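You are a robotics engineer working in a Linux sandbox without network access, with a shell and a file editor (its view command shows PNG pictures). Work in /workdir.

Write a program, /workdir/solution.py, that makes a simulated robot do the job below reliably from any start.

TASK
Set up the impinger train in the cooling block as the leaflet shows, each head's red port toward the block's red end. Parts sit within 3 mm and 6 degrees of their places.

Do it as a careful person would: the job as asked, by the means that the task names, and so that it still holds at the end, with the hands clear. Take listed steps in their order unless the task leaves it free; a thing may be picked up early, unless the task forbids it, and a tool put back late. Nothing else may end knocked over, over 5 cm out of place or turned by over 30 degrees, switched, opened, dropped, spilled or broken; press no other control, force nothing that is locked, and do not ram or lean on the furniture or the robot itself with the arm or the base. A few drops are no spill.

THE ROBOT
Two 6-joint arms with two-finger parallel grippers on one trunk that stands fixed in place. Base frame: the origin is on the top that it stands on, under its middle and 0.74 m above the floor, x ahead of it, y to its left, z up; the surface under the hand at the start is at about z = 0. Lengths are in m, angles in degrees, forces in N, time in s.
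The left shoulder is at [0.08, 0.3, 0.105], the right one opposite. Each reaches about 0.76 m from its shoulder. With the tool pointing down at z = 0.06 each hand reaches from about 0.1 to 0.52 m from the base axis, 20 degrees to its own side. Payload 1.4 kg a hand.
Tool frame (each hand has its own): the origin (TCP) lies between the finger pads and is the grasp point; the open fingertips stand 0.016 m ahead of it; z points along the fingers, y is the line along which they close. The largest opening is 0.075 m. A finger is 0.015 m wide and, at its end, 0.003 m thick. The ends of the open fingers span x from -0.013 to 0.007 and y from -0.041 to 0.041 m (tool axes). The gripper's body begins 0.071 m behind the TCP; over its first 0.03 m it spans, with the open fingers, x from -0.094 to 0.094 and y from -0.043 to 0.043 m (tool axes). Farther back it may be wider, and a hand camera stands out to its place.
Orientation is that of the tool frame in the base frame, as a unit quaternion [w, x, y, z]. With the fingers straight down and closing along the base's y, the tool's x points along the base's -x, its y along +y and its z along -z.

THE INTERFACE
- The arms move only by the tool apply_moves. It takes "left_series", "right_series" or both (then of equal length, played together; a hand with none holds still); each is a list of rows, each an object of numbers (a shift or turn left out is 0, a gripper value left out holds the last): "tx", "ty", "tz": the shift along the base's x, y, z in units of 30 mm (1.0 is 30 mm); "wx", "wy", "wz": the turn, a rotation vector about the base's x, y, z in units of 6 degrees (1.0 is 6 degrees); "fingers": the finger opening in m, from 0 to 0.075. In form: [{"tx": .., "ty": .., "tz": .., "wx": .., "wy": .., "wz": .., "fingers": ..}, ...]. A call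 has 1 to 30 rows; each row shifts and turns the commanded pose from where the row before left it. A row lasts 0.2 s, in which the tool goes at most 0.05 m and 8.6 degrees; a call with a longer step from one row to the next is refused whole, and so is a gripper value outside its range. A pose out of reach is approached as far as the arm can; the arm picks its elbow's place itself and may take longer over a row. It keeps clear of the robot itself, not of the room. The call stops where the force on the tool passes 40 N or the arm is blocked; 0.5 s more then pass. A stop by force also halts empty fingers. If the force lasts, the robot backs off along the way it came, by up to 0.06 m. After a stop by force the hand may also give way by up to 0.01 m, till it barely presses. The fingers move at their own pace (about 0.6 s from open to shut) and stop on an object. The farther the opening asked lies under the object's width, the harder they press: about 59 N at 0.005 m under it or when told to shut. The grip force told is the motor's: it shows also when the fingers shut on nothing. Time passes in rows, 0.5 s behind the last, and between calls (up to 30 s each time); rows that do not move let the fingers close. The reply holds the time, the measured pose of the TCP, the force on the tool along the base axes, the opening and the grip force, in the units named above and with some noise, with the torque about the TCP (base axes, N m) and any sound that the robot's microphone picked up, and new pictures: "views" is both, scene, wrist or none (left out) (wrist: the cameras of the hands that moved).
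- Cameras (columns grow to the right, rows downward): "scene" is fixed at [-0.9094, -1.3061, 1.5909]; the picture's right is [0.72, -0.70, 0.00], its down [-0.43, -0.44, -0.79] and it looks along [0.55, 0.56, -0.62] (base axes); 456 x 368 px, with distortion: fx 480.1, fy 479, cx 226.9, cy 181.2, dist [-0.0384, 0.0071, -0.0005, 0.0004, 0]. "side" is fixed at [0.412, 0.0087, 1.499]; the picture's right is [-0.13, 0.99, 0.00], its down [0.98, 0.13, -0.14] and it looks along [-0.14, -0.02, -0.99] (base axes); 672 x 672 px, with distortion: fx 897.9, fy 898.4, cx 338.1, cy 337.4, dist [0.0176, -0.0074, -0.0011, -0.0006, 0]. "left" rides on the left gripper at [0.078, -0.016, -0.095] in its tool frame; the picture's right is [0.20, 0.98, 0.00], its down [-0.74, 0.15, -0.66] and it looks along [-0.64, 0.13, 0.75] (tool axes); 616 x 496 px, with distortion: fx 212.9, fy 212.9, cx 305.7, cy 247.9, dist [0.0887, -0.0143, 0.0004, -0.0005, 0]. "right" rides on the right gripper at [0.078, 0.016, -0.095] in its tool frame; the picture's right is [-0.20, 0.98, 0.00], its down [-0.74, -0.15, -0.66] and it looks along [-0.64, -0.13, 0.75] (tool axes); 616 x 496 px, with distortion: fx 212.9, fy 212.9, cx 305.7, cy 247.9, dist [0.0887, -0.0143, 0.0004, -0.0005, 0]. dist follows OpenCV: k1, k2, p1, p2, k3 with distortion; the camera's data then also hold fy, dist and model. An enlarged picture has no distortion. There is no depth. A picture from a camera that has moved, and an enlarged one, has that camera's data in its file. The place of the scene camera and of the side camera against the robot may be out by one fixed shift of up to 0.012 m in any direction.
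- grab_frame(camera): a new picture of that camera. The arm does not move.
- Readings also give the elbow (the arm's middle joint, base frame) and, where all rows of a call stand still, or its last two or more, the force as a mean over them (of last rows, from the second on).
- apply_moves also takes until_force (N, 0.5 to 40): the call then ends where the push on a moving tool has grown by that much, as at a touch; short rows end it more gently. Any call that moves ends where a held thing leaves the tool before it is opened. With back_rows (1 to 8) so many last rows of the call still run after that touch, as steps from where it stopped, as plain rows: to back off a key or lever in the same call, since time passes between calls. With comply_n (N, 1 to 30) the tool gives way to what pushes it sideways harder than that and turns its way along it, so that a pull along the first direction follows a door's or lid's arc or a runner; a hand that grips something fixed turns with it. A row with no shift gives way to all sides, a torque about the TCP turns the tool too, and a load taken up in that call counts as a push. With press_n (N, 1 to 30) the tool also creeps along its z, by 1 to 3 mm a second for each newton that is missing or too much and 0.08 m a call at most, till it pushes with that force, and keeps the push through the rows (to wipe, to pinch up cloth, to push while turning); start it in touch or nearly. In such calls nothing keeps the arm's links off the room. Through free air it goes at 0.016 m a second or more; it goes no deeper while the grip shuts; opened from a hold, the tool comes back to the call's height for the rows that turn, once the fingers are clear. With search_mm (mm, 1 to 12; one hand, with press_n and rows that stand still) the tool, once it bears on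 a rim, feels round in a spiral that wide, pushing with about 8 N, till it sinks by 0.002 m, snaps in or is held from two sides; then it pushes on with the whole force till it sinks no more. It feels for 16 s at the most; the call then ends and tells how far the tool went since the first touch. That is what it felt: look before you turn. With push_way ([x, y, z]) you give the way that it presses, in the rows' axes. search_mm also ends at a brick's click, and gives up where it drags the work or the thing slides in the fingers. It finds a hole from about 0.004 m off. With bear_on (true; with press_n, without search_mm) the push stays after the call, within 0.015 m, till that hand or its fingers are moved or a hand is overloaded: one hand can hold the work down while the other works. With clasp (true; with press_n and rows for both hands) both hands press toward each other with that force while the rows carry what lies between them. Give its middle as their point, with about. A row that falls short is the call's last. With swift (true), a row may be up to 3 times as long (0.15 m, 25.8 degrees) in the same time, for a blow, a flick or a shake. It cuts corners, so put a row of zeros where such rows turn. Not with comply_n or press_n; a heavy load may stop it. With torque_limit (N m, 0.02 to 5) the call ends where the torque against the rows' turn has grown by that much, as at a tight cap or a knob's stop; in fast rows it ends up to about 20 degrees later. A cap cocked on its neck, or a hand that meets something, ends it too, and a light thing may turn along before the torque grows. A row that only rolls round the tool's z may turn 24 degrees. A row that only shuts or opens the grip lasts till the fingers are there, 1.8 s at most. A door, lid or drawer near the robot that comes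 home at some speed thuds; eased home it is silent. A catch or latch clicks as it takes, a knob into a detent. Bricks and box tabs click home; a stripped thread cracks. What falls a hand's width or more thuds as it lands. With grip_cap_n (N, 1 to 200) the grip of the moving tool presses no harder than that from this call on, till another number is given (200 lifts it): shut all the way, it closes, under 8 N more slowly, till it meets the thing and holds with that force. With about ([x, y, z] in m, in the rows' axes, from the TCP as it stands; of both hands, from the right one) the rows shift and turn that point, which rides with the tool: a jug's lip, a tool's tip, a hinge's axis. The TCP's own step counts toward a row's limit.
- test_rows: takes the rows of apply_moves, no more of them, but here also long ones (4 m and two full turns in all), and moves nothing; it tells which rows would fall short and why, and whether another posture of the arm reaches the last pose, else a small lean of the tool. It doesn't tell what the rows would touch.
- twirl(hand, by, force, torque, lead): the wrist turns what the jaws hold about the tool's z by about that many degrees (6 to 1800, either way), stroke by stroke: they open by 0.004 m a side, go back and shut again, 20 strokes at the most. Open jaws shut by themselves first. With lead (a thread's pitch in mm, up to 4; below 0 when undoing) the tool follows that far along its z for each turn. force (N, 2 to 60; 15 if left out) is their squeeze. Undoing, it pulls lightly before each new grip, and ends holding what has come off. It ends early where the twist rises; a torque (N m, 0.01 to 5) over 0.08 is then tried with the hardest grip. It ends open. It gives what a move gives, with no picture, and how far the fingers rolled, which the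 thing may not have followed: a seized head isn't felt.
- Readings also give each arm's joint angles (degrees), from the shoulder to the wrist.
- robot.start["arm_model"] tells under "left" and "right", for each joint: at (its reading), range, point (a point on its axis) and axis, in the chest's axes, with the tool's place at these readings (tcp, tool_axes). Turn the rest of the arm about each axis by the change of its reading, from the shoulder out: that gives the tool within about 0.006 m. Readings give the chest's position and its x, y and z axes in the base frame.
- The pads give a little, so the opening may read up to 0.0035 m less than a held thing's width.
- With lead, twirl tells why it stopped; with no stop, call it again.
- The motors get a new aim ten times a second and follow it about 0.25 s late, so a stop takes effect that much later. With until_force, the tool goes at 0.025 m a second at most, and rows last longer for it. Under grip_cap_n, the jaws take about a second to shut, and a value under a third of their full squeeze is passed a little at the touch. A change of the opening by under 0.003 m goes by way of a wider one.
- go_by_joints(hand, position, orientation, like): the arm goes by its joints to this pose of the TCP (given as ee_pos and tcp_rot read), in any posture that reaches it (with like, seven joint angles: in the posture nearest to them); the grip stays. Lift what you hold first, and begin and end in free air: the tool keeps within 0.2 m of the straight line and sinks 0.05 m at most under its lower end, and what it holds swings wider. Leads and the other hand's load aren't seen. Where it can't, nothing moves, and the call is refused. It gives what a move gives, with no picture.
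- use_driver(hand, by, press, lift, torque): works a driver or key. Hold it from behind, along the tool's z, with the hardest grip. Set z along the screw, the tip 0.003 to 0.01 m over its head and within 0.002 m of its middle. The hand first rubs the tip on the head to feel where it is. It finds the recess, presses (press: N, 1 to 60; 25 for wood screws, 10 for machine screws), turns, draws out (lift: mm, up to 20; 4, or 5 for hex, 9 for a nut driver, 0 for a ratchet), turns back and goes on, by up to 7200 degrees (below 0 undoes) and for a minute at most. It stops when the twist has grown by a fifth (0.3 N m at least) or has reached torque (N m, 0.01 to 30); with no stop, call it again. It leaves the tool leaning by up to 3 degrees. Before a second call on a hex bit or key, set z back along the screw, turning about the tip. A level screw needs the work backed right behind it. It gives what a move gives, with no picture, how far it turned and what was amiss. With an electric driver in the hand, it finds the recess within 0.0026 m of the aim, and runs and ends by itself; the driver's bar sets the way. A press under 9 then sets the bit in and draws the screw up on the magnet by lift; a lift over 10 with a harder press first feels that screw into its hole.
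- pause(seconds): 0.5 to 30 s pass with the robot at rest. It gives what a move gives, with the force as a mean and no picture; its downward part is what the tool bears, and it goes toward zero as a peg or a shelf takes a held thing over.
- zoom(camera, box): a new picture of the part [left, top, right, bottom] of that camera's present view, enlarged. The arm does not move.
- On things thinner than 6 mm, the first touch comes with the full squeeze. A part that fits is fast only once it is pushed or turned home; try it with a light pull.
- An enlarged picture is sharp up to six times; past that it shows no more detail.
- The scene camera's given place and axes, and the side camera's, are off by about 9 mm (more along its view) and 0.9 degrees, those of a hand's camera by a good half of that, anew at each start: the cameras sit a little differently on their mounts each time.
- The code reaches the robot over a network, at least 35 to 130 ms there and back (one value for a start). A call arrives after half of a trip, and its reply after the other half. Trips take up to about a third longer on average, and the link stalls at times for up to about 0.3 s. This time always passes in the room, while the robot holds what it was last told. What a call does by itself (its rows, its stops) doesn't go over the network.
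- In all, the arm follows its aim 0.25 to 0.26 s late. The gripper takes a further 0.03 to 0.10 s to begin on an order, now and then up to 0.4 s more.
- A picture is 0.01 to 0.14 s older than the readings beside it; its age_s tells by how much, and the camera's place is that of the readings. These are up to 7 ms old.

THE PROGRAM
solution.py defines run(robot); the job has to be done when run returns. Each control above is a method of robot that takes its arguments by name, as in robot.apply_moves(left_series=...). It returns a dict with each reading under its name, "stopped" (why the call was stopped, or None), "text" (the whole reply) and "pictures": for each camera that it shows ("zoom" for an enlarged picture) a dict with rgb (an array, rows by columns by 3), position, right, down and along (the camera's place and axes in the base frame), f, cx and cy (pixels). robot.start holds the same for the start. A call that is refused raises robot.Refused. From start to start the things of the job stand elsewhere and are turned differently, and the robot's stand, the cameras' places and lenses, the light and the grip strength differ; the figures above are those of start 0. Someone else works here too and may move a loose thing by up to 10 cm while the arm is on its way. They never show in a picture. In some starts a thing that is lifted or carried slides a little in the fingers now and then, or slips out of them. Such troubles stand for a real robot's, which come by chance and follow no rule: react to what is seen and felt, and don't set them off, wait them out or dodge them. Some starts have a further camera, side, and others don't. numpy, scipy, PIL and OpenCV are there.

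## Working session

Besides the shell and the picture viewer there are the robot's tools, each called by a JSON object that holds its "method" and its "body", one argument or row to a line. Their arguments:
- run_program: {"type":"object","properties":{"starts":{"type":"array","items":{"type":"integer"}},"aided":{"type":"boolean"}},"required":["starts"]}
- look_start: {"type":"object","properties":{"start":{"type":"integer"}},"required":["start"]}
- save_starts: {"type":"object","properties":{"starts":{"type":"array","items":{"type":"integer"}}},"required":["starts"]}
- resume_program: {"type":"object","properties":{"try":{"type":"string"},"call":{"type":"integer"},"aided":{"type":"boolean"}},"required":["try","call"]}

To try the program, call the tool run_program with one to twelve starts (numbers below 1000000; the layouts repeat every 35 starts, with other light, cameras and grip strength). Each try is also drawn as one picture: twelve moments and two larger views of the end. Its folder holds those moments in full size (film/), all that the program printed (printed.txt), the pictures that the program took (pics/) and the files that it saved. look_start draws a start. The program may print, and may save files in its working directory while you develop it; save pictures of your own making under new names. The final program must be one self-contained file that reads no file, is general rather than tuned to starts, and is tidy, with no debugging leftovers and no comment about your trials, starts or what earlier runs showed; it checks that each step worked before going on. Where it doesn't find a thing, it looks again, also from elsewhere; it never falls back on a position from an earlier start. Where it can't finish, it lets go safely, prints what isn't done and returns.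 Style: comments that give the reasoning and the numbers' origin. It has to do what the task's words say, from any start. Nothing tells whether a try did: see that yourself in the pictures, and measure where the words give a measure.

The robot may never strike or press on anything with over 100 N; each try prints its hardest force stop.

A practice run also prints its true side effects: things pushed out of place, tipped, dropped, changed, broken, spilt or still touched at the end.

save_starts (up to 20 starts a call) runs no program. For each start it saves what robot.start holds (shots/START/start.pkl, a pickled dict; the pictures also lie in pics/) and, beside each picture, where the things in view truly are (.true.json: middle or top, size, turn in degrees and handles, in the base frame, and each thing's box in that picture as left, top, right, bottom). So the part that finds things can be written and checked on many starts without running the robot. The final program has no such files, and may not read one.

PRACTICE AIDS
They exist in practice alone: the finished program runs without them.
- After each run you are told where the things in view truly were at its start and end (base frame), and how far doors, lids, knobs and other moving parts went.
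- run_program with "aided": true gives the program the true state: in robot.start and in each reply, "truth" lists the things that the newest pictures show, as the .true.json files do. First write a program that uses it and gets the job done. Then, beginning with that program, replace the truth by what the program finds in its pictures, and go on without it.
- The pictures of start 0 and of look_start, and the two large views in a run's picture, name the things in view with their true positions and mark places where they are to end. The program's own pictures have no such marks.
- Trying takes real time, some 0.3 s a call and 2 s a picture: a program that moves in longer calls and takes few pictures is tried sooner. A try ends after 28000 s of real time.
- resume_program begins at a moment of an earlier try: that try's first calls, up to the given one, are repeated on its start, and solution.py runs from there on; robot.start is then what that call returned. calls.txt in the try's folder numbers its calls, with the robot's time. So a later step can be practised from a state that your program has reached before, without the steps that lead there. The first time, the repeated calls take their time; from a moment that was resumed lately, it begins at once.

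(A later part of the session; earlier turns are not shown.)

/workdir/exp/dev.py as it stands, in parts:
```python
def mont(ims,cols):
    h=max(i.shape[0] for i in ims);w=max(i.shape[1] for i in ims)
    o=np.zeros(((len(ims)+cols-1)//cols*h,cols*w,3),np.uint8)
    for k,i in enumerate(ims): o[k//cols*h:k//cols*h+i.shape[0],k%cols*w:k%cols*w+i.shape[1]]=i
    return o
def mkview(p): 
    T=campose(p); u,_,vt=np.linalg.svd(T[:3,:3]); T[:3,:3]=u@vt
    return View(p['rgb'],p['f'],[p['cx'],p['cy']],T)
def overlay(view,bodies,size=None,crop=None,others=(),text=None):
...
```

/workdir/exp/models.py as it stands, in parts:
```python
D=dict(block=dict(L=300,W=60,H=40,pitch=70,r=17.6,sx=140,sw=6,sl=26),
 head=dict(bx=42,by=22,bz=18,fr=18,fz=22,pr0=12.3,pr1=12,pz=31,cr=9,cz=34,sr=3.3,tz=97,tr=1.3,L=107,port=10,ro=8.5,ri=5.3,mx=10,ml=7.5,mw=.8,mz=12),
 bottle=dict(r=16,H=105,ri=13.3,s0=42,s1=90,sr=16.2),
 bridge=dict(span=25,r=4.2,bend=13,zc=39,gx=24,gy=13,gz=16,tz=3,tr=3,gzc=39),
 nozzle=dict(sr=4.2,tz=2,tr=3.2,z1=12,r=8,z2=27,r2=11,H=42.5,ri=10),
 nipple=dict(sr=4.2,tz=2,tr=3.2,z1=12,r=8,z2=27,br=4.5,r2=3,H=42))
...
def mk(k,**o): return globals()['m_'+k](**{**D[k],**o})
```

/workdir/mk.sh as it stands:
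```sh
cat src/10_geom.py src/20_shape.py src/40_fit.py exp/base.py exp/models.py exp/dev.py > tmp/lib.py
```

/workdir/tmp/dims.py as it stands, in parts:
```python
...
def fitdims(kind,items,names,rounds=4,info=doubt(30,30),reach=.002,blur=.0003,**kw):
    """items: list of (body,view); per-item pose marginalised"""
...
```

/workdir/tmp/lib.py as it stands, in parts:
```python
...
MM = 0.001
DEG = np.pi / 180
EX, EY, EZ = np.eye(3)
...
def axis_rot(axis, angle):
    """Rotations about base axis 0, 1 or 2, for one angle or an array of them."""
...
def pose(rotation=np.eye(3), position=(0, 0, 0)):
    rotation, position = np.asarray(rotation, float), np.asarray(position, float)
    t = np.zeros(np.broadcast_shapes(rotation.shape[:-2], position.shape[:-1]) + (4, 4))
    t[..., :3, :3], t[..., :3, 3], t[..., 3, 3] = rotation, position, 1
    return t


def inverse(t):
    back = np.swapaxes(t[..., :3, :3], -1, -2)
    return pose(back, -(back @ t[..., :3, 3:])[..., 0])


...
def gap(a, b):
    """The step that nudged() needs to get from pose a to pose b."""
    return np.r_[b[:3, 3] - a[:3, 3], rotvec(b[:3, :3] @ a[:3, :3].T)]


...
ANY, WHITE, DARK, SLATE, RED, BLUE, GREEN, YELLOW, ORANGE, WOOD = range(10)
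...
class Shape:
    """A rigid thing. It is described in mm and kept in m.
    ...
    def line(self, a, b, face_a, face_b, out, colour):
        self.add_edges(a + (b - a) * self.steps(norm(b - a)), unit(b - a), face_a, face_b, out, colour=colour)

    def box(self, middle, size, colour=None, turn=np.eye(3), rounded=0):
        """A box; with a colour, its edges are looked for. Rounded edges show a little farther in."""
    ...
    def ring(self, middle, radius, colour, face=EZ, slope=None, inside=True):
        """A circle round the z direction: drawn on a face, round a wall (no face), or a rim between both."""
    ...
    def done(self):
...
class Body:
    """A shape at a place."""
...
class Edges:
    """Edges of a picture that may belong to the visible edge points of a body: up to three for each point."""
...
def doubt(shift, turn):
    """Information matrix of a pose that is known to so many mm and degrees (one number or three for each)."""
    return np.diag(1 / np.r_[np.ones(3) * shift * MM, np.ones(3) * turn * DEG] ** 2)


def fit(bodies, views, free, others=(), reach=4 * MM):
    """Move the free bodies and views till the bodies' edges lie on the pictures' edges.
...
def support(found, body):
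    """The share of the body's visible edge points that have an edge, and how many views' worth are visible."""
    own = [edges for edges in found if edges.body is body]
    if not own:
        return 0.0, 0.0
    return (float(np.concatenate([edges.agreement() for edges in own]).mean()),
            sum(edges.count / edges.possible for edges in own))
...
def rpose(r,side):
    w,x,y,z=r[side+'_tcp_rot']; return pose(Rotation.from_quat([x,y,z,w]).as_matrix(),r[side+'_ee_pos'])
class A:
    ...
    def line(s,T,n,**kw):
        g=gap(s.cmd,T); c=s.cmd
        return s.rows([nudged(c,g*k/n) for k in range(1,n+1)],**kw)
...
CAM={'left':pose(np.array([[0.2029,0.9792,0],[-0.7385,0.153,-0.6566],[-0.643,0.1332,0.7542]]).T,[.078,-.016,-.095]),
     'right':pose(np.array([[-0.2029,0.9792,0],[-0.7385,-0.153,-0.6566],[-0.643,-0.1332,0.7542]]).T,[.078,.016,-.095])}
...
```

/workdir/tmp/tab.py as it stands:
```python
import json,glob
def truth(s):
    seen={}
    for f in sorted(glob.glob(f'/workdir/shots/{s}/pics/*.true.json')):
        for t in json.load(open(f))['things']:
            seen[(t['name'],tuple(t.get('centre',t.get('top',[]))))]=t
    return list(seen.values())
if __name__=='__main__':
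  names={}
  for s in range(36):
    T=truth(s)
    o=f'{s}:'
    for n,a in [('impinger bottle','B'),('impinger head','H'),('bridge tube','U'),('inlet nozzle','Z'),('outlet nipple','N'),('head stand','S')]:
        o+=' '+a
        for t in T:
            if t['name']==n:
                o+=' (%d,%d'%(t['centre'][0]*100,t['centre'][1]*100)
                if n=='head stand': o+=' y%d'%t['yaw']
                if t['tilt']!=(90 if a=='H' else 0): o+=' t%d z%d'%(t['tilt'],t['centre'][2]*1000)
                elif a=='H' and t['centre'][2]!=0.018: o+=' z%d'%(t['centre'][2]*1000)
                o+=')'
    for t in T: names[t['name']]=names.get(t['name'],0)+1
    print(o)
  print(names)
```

View /workdir/tmp/a.png

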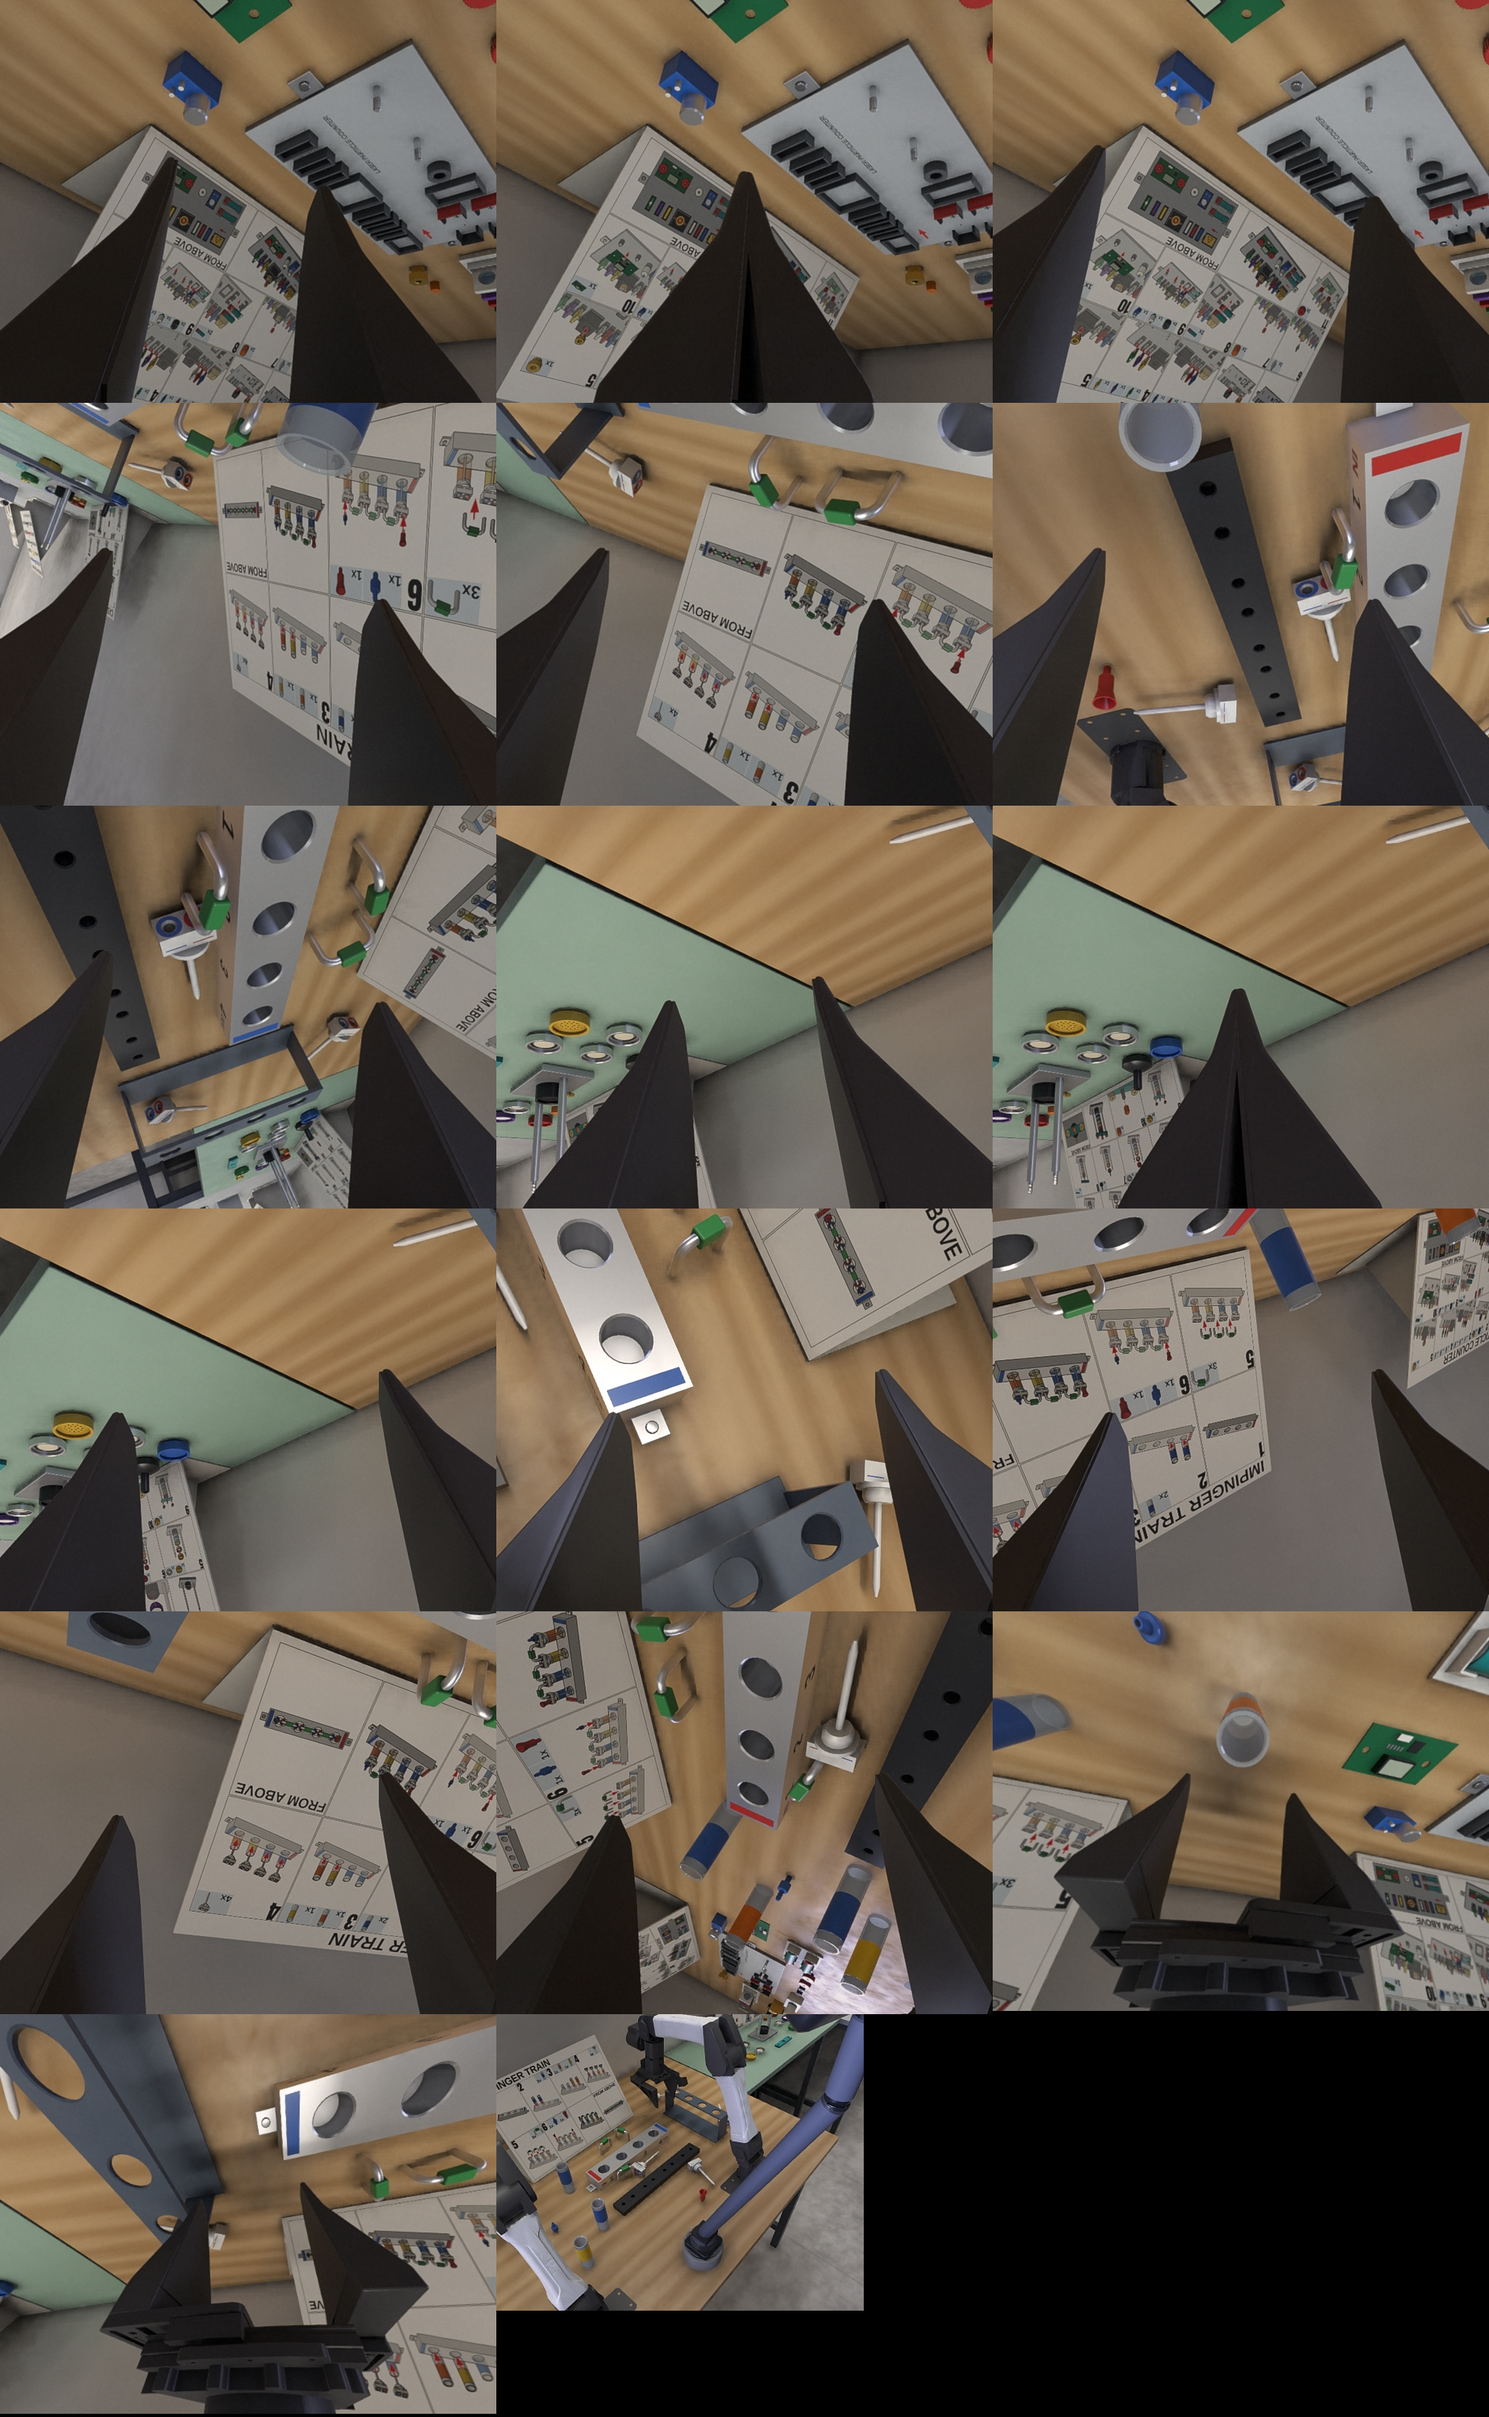

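```bash
cd /workdir && cat >> exp/models.py <<'E'
D['head'].update(fz=21.1,pr0=12.65,pr1=12.6,pz=28.3,cr=10.45,cz=32.1,sr=2.9,tz=98.5,tr=1.1,port=10.5,ro=9.5,ri=5.85,mx=10.5,ml=8,mw=.5,mz=12.7,bz=17.1,by=21.1)
D['bottle'].update(ri=13.8,s0=41.3,s1=94)
D['bridge'].update(r=4,bend=11.3,zc=39.85,gx=24.6,gy=13.5,gz=13.2,tz=1.4,tr=3.3,gzc=39.85)
D['nozzle'].update(sr=3.95,tz=1.6,tr=2.8,z1=12.5,r=7.5,z2=29.2)
D['nipple'].update(sr=3.95,tz=1.7,tr=2.8,z1=12,z2=25,br=3.9,r2=2.85)
D['fingers']=dict(xa=6,tb=3,xc=-6,xd=6,td=8.5,xe=7,te=22,xf=-19,xg=-54,yg=1,zt=16,xm=6,tm=5.5)
def m_fingers(xa,tb,xc,xd,td,xe,te,xf,xg,yg,zt,xm,tm):
    s=Shape(1).box([0,0,0],[.01,.01,.01])
    for g in (1,-1):
        P=np.array([[xg,yg,-36],[xf,0,0],[xc,0,zt],[xa,0,zt],[xa,tb,zt],[xm,tm,0],[xd,td,-13],[xe,te,-45]]); P=(P+[0,37.5,0])*[1,g,1]*MM
        for a,b,o in zip(P,P[1:],(-1,-1,-1,0,1,1,1)): s.line(a,b,EX,EX,EY*g*o+EZ*(o==0),DARK)
    return s.done()
E
cat >> exp/dev.py <<'E'
def undist(p):
    K=np.array([[p['f'],0,p['cx']],[0,p['fy'],p['cy']],[0,0,1]]); K2=K.copy(); K2[1,1]=p['f']
    return mkview({**p,'rgb':cv2.undistort(p['rgb'],K,np.array(p['dist']),None,K2)})
E
sh mk.sh; cd tmp; cat > t11.py <<'E'
from dims import *
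items=[];tags=[]
def add(v,side,tag):
    v.pose=CAM[side].copy(); b=Body('fingers',mk('fingers'),pose()); b.info=doubt(4,.6)
    f,_=fit([b],[v],{b:b.info},reach=.012); items.append((b,v)); tags.append((tag,side))
for s in (6,27,35):
    L=pickle.load(open(f'../runs/006_start{s}/log.pkl','rb'))
    for l in L:
        if l['tag']=='fingers' and l['read'][l['cam']][l['cam']+'_width']>.07: add(mkview(l['pic']),l['cam'],'z%d'%s)
for s in range(40):
    st=pickle.load(open(f'../shots/{s}/start.pkl','rb'))
    for c in ('left','right'): add(undist(st['pictures'][c]),c,s)
for k in range(4):
    fitdims('fingers',items,'tb xc xd td xe te xf xg yg xm tm'.split(),rounds=2)
    old=list(zip(items,tags)); items.clear(); tags.clear()
    for (b,v),(t,side) in old: add(v,side,t)
G=np.array([gap(pose(),b.pose) for b,v in items])/np.r_[[MM]*3,[DEG]*3]
sup=np.array([support([Edges(b,v,[],.001)],b)[0] for b,v in items])
for t,g,s in zip(tags,G,sup):
    if t[0] in ('z6','z27',6,27): print(t,g,'%.2f'%s)
print(G[-80:].mean(0),np.median(G[-80:],0),G[-80:].std(0)); print(np.sort(sup)[:20])
cv2.imwrite('a.png',mont([overlay(v,[b]) for b,v in items[:36:7]],3))
E
time python3 t11.py
```

```text
fingers support 0.91 tb=2.84(0.04) xc=-5.09(0.13) xd=6.58(0.11) td=7.99(0.11) xe=6.28(0.23) te=22.09(0.25) xf=-18.68(0.10) xg=-50.85(0.36) yg=2.20(0.08) xm=6.19(0.12) tm=5.49(0.09)
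fingers support 0.92 tb=2.81(0.05) xc=-4.98(0.13) xd=6.99(0.11) td=7.55(0.10) xe=7.20(0.23) te=21.02(0.25) xf=-18.69(0.10) xg=-50.44(0.36) yg=2.13(0.08) xm=6.48(0.12) tm=5.29(0.09)
fingers support 0.92 tb=2.80(0.05) xc=-5.01(0.13) xd=7.25(0.11) td=7.26(0.10) xe=7.86(0.23) te=20.26(0.25) xf=-18.70(0.10) xg=-50.16(0.37) yg=2.06(0.09) xm=6.66(0.12) tm=5.15(0.09)
fingers support 0.92 tb=2.79(0.05) xc=-5.04(0.13) xd=7.42(0.11) td=7.07(0.10) xe=8.31(0.23) te=19.75(0.25) xf=-18.72(0.10) xg=-50.00(0.37) yg=2.02(0.09) xm=6.77(0.12) tm=5.06(0.09)
('z6', 'left') [ 6.55  0.22 -3.1  -0.69  0.67 -0.04] 0.92
('z6', 'left') [ 6.56  0.22 -3.18 -0.69  0.63 -0.02] 0.96
('z6', 'left') [ 6.57  0.22 -3.21 -0.7   0.62 -0.03] 0.98
('z6', 'left') [ 6.59  0.23 -3.2  -0.67  0.63  0.  ] 0.97
('z6', 'left') [ 6.61  0.27 -3.16 -0.62  0.66  0.09] 0.88
('z6', 'right') [ 1.05  2.79 -1.6  -0.59  0.4   0.53] 0.94
('z6', 'right') [ 1.09  2.78 -1.61 -0.61  0.42  0.51] 0.95
('z6', 'right') [ 1.02  2.73 -1.63 -0.71  0.43  0.42] 0.96
('z6', 'right') [ 1.04  2.8  -1.63 -0.59  0.41  0.53] 0.97
('z6', 'right') [ 0.99  2.76 -1.59 -0.56  0.31  0.51] 0.89
('z27', 'left') [ 1.81  0.29  2.72 -0.36  0.86 -0.35] 0.96
('z27', 'left') [ 1.85  0.29  2.71 -0.33  0.85 -0.34] 0.92
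('z27', 'left') [ 1.83  0.28  2.71 -0.35  0.83 -0.36] 0.97
('z27', 'left') [ 1.82  0.28  2.73 -0.35  0.83 -0.37] 0.96
('z27', 'left') [ 1.82  0.29  2.71 -0.36  0.83 -0.36] 0.97
('z27', 'right') [-2.62 -2.14  4.87  0.62  0.26  0.6 ] 0.92
('z27', 'right') [-2.64 -2.17  4.85  0.57  0.2   0.49] 0.94
('z27', 'right') [-2.65 -2.13  4.79  0.61  0.2   0.61] 0.95
('z27', 'right') [-2.58 -2.12  4.85  0.62  0.26  0.6 ] 0.94
('z27', 'right') [-2.65 -2.11  4.81  0.61  0.23  0.62] 0.96
(6, 'left') [ 6.64  0.11 -3.63 -0.6   0.43  0.1 ] 0.95
(6, 'right') [ 1.22  2.71 -2.   -0.58  0.41  0.55] 0.83
(27, 'left') [ 1.98  0.13  2.24 -0.23  0.62 -0.24] 0.95
(27, 'right') [-2.51 -2.3   4.11  0.52  0.1   0.38] 0.93
[ 0.7  -0.38 -1.27  0.14  0.31  0.02] [ 0.92 -0.45 -0.62  0.16  0.3   0.02] [4.96 3.46 4.99 0.36 0.26 0.25]
[0.45 0.76 0.79 0.79 0.83 0.83 0.83 0.85 0.86 0.86 0.86 0.87 0.87 0.88 0.88 0.88 0.88 0.89 0.89 0.89]
real	0m14.684s
user	0m14.620s
sys	0m0.443s
```

View /workdir/tmp/a.png

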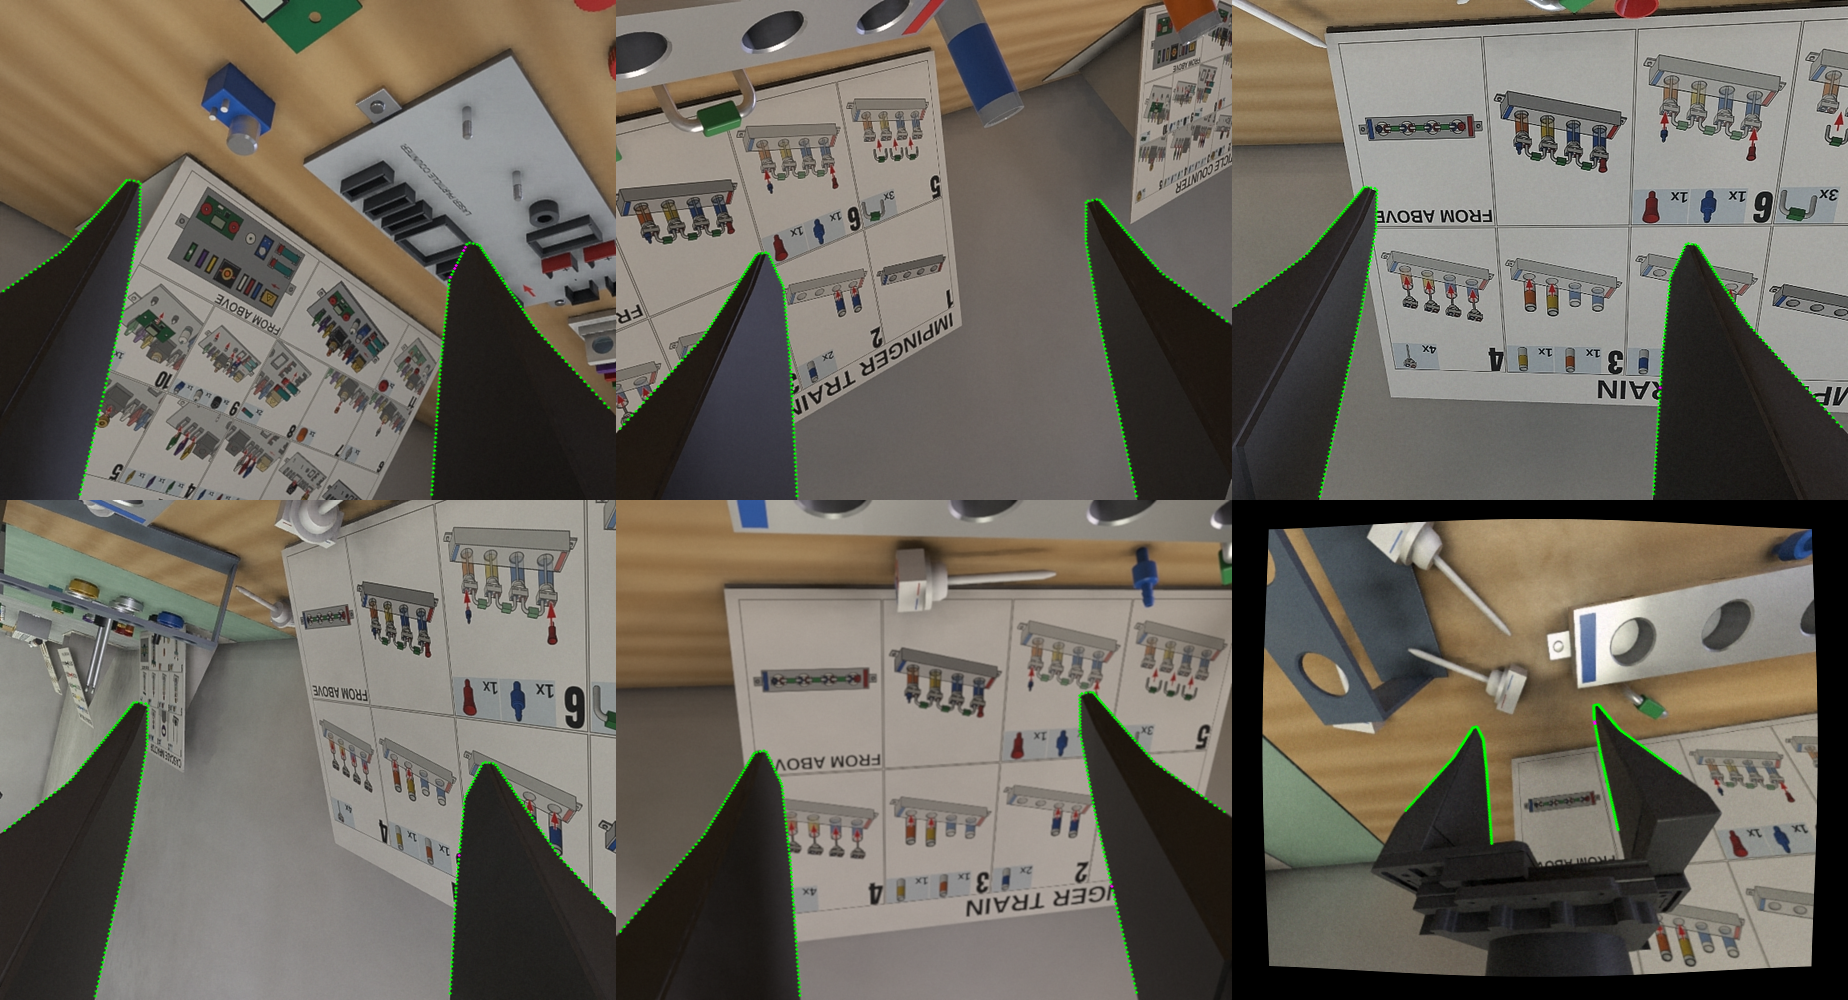

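```bash
cd /workdir && cat >> exp/models.py <<'E'
D['fingers'].update(tb=2.82,xc=-5.05,xd=6.6,td=7.95,xe=6.6,te=21.7,xf=-18.7,xg=-50.7,yg=2.15,xm=6.3,tm=5.45)
D['stand']=dict(L=240,W=72,H=96,t=5,b=6,w=6,pitch=58,r=14,Wt=60,Lt=240)
D['strip']=dict(L=330,W=44,H=20)
D['leaflet']=dict(W=420,S=297,t=4,lean=30,z0=1)
def m_stand(L,W,H,t,b,w,pitch,r,Wt,Lt):
    s=Shape(4).box([0,0,b/2],[L,W,b],ANY).box([0,0,H-t/2],[Lt,Wt,t],ANY)
    for g in (1,-1): s.box([g*(Lt-w)/2,0,(H-t+b)/2],[w,Wt,H-t-b],ANY)
    for k in (-1.5,-.5,.5,1.5): s.ring([k*pitch,0,H],r,ANY)
    return s.done()
def m_strip(L,W,H): return Shape(4).box([0,0,H/2],[L,W,H],DARK).done()
def m_leaflet(W,S,t,lean,z0):
    R=axis_rot(1,lean*DEG)
    return Shape(5).box(R@[t/2,0,S/2]+[0,0,z0+t/2],[t,W,S],ANY,R).done()
E
sh mk.sh; cd tmp; cat > t12.py <<'E'
from dims import *
from tab import truth
for s in range(35):
    st=pickle.load(open(f'../shots/{s}/start.pkl','rb'))
    if s<4: print([gap(CAM[c],inverse(rpose(st,c))@mkview(st['pictures'][c]).pose)/np.r_[[MM]*3,[DEG]*3] for c in ('left','right')])
    if s<12: print(st['pictures']['scene']['position'],st['pictures']['scene']['f'],st['pictures']['scene']['rgb'].shape,st['pictures']['side']['position'],st['pictures']['side']['f'],st['pictures']['side']['rgb'].shape,st['pictures']['left']['f'],st['pictures']['left']['dist'])
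    for t in truth(s):
        if t['name'] in('leaflet','fittings block') or (s<1 and t['name']=='head stand'): print(s,{k:t[k] for k in t if k!='box'})
ims=[]
for s in (0,2,8,11,15,24):
    st=pickle.load(open(f'../shots/{s}/start.pkl','rb')); v=undist(st['pictures']['right'])
    t=[t for t in truth(s) if t['name']=='head stand'][0]
    b=Body('stand',mk('stand'),pose(axis_rot(2,t['yaw']*DEG),[*t['centre'][:2],0]))
    fit([b],[v],{b:doubt(10,3)},reach=.015)
    ims.append(overlay(v,[b]))
cv2.imwrite('a.png',mont(ims,3))
E
python3 t12.py
```

```text
[array([-0.16, -0.78,  0.09, -0.06,  0.12, -0.02]), array([-0.1 ,  0.18, -0.04,  0.03,  0.09, -0.01])]
[-0.91 -1.31  1.59] 480.1 (368, 456, 3) [0.41 0.01 1.5 ] 897.9 (672, 672, 3) 212.9 [ 0.09 -0.01  0.   -0.    0.  ]
0 {'name': 'head stand', 'centre': [0.411, -0.326, 0.048], 'size': [0.24, 0.072, 0.096], 'yaw': 13.0, 'tilt': 0, 'foot_top_z': [0.0, 0.096]}
[array([ 0.24,  0.12, -0.15, -0.  , -0.04, -0.02]), array([-0.11,  0.08,  0.36,  0.01, -0.07, -0.05])]
[-0.18  0.34  0.92] 391.9 (368, 456, 3) [-0.11 -0.14  1.46] 787.0 (672, 672, 3) 212.9 [ 0.09 -0.01  0.   -0.    0.  ]
[array([-1.03,  0.37,  0.13, -0.07, -0.01, -0.03]), array([-0.46,  0.13,  0.15, -0.03, -0.02, -0.1 ])]
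[-0.23  0.53  0.75] 448.4 (368, 456, 3) [ 0.27 -0.43  1.06] 607.1 (672, 672, 3) 212.9 [ 0.09 -0.01  0.   -0.    0.  ]
[array([ 0.24,  0.42,  0.29,  0.07,  0.01, -0.02]), array([ 0.07,  0.24, -0.14,  0.06, -0.01,  0.04])]
[-0.14  0.48  0.79] 479.1 (368, 456, 3) [-0.1  -0.28  1.39] 783.4 (672, 672, 3) 212.9 [ 0.09 -0.01  0.   -0.    0.  ]
[-0.25 -0.6   1.06] 480.1 (368, 456, 3) [-0.16 -0.01  1.37] 807.3 (672, 672, 3) 212.9 [ 0.09 -0.01  0.   -0.    0.  ]
[-0.4   0.6   1.09] 480.1 (368, 456, 3) [0.14 0.01 1.14] 673.5 (672, 672, 3) 212.9 [ 0.09 -0.01  0.   -0.    0.  ]
[-0.22  0.37  0.79] 425.3 (368, 456, 3) [ 0.05 -0.2   1.07] 555.4 (672, 672, 3) 212.9 [ 0.09 -0.01  0.   -0.    0.  ]
[-0.68  0.98  1.04] 480.1 (368, 456, 3) [-0.07 -0.2   1.44] 817.3 (672, 672, 3) 212.9 [ 0.09 -0.01  0.   -0.    0.  ]
[-0.34  0.79  1.57] 480.1 (368, 456, 3) [-0.15 -0.07  1.06] 700.2 (672, 672, 3) 212.9 [ 0.09 -0.01  0.   -0.    0.  ]
[ 0.62 -0.85  0.78] 360.0 (368, 456, 3) [0.02 0.48 0.78] 736.5 (672, 672, 3) 212.9 [ 0.09 -0.01  0.   -0.    0.  ]
[-0.31  0.31  0.81] 441.9 (368, 456, 3) [-0.26 -0.07  1.37] 823.2 (672, 672, 3) 212.9 [ 0.09 -0.01  0.   -0.    0.  ]
[-0.22  0.39  0.87] 460.1 (368, 456, 3) [ 0.01 -0.19  1.1 ] 619.0 (672, 672, 3) 212.9 [ 0.09 -0.01  0.   -0.    0.  ]
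17 {'name': 'leaflet', 'centre': [0.611, 0.162, 0.133], 'size': [0.42, 0.193, 0.265], 'yaw': -88.0, 'tilt': 0, 'foot_top_z': [0.0, 0.265]}
17 {'name': 'fittings block', 'centre': [0.25, 0.09, 0.01], 'size': [0.33, 0.044, 0.02], 'yaw': -90.0, 'tilt': 0, 'foot_top_z': [0.0, 0.02]}
24 {'name': 'leaflet', 'centre': [0.579, 0.2, 0.133], 'size': [0.42, 0.193, 0.265], 'yaw': -96.0, 'tilt': 0, 'foot_top_z': [0.0, 0.265]}
24 {'name': 'fittings block', 'centre': [0.25, 0.09, 0.01], 'size': [0.33, 0.044, 0.02], 'yaw': -90.0, 'tilt': 0, 'foot_top_z': [0.0, 0.02]}
27 {'name': 'fittings block', 'centre': [0.25, 0.09, 0.01], 'size': [0.33, 0.044, 0.02], 'yaw': -90.0, 'tilt': 0, 'foot_top_z': [0.0, 0.02]}
27 {'name': 'leaflet', 'centre': [0.624, 0.13, 0.133], 'size': [0.42, 0.193, 0.265], 'yaw': -90.0, 'tilt': 0, 'foot_top_z': [0.0, 0.265]}
29 {'name': 'fittings block', 'centre': [0.25, 0.09, 0.01], 'size': [0.33, 0.044, 0.02], 'yaw': -90.0, 'tilt': 0, 'foot_top_z': [0.0, 0.02]}
29 {'name': 'leaflet', 'centre': [0.624, 0.13, 0.133], 'size': [0.42, 0.193, 0.265], 'yaw': -90.0, 'tilt': 0, 'foot_top_z': [0.0, 0.265]}
31 {'name': 'leaflet', 'centre': [0.56, -0.084, 0.133], 'size': [0.42, 0.193, 0.265], 'yaw': -90.0, 'tilt': 0, 'foot_top_z': [0.0, 0.265]}
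```

View /workdir/tmp/a.png

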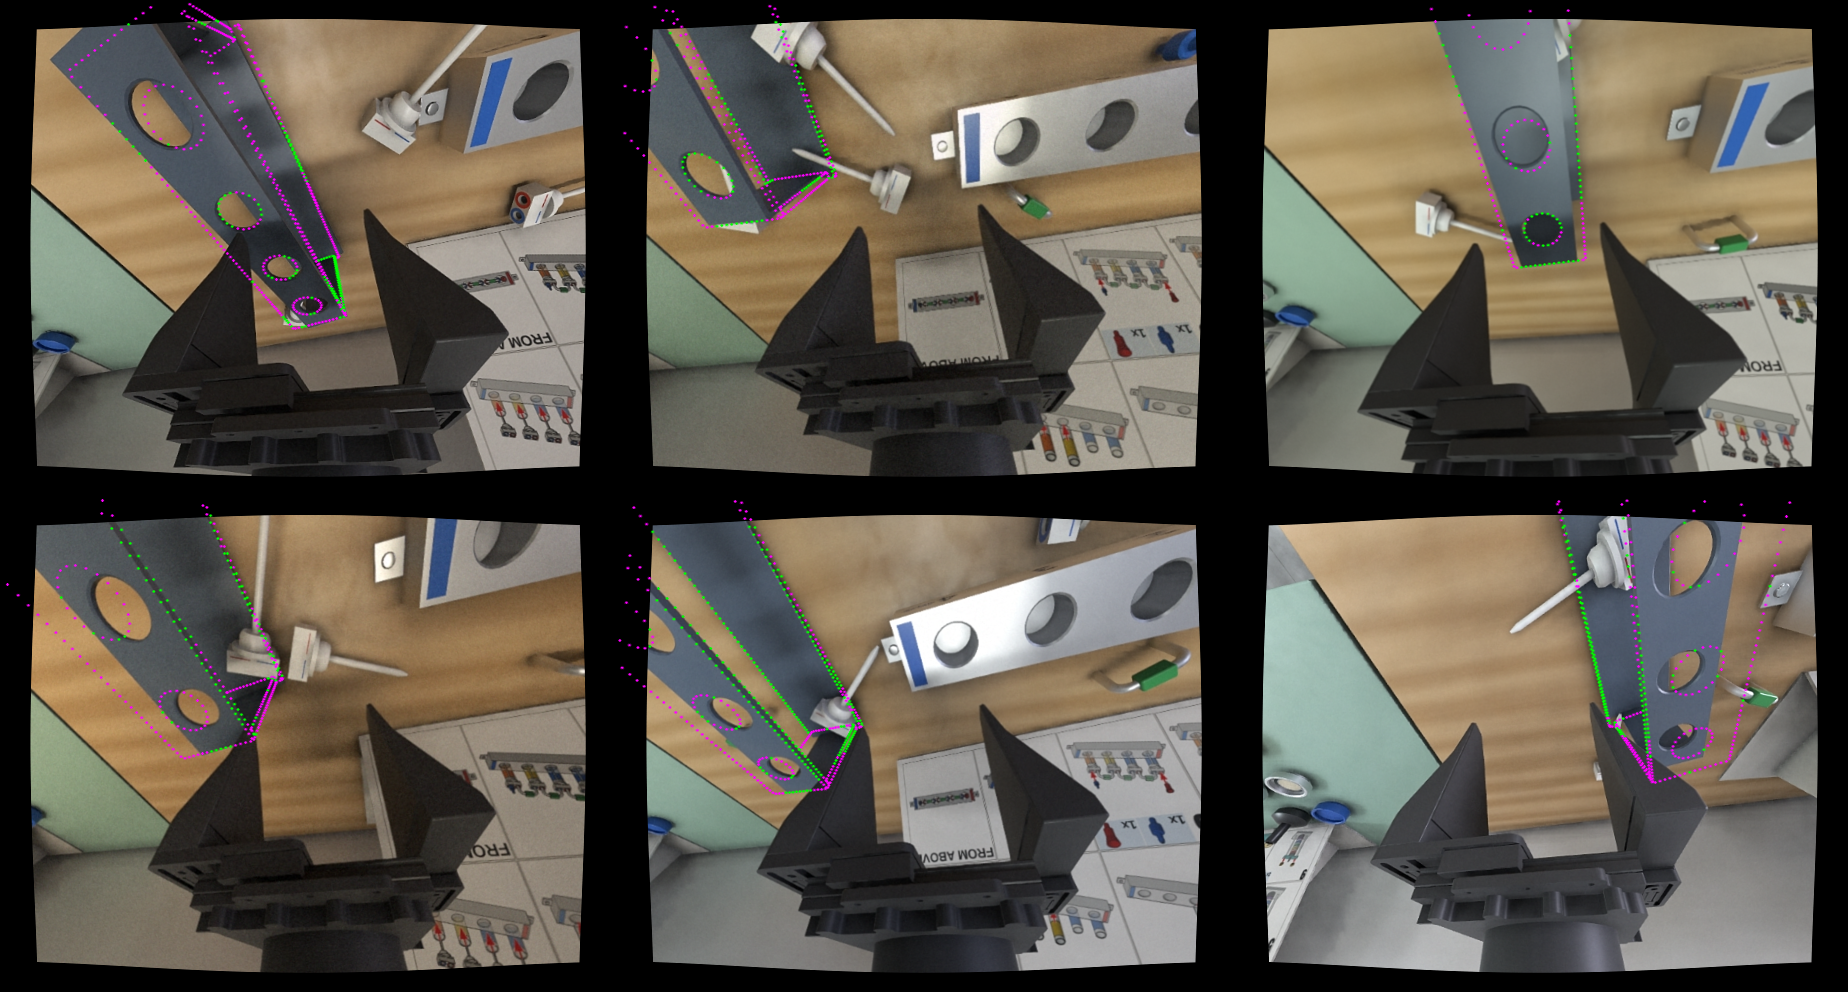

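```bash
cd /workdir/tmp; cat > t13.py <<'E'
from dims import *
from tab import truth
D['stand'].update(Wt=50,pitch=60,r=13.5,t=4,w=4)
for rep in range(3):
  items=[]
  for s in range(40):
    st=pickle.load(open(f'../shots/{s}/start.pkl','rb'))
    t=[t for t in truth(s) if t['name']=='head stand']
    if not t: continue
    t=t[0]
    for c in ('right','scene'):
        v=undist(st['pictures'][c]); best=[]
        for k in range(3):
            b=Body('stand',mk('stand'),pose(axis_rot(2,t['yaw']*DEG),np.r_[t['centre'][:2],0]+np.random.randn(3)*.005*(k>0)))
            f,_=fit([b],[v],{b:doubt(10,3)},reach=.012); best.append((support(f,b)[0],k,b))
        sc,_,b=max(best)
        if sc>.25: items.append((b,v))
  print(len(items)); fitdims('stand',items,'t b w pitch r Wt Lt'.split(),rounds=4,blur=.0006,reach=.003,info=doubt(5,3))
ims=[overlay(v,[b],450,[b]) for b,v in items[:4]]
items=[]
D['leaflet'].update(lean=28)
for s in (17,24,27,29,31):
    st=pickle.load(open(f'../shots/{s}/start.pkl','rb')); t=[t for t in truth(s) if t['name']=='leaflet'][0]
    for c in ('scene','side'):
        v=undist(st['pictures'][c]); R=axis_rot(2,(t['yaw']+90)*DEG); b=Body('leaflet',mk('leaflet'),pose(R,np.r_[t['centre'][:2],0]-R[:,0]*.0965)); T=b.pose
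        f,_=fit([b],[v],{v:doubt(9,1)},reach=.04)
        f,_=fit([b],[v],{v:doubt(9,1),b:doubt(.1,[.1,5,.1])},reach=.01); print(s,c,support(f,b),gap(T,b.pose)[3:]/DEG); items.append((b,v))
ims+=[overlay(v,[b],450) for b,v in items[:8]]
cv2.imwrite('a.png',mont(ims,4))
E
time python3 t13.py
```

```text
56
stand support 0.54 t=1.51(0.10) b=0.86(0.14) w=1.87(0.11) pitch=58.14(0.08) r=12.94(0.04) Wt=46.12(0.08) Lt=237.83(0.22)
56
stand support 0.59 t=0.15(0.08) b=-0.23(0.15) w=0.81(0.11) pitch=57.77(1.50) r=12.75(1.50) Wt=45.75(0.09) Lt=237.72(0.29)
56
stand support 0.61 t=0.02(0.08) b=0.42(0.15) w=0.48(0.10) pitch=57.77(1.50) r=12.75(1.50) Wt=45.37(0.11) Lt=238.39(0.26)
17 scene (0.7471297386070793, np.float64(1.0)) [-0.03  0.73 -0.03]
17 side (0.8048655105843879, np.float64(1.0)) [-0.01  2.6  -0.  ]
24 scene (0.4781837964360836, np.float64(1.0)) [ 0.  -0.1  0. ]
24 side (0.6519517384288813, np.float64(1.0)) [0.01 0.22 0.01]
27 scene (0.7146187441481939, np.float64(1.0)) [-0.02  1.44 -0.03]
27 side (0.8009760364817087, np.float64(0.7032085561497327)) [0.01 0.87 0.  ]
29 scene (0.5374395010999329, np.float64(0.9885714285714285)) [-0.02  1.64 -0.03]
29 side (0.7961198535030515, np.float64(1.0)) [0.01 0.31 0.01]
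31 scene (0.4272360423524628, np.float64(1.0)) [-0.01  0.46 -0.01]
31 side (0.47744143756779733, np.float64(1.0)) [-0.    0.42 -0.  ]
real	0m18.021s
user	0m18.252s
sys	0m0.320s
```

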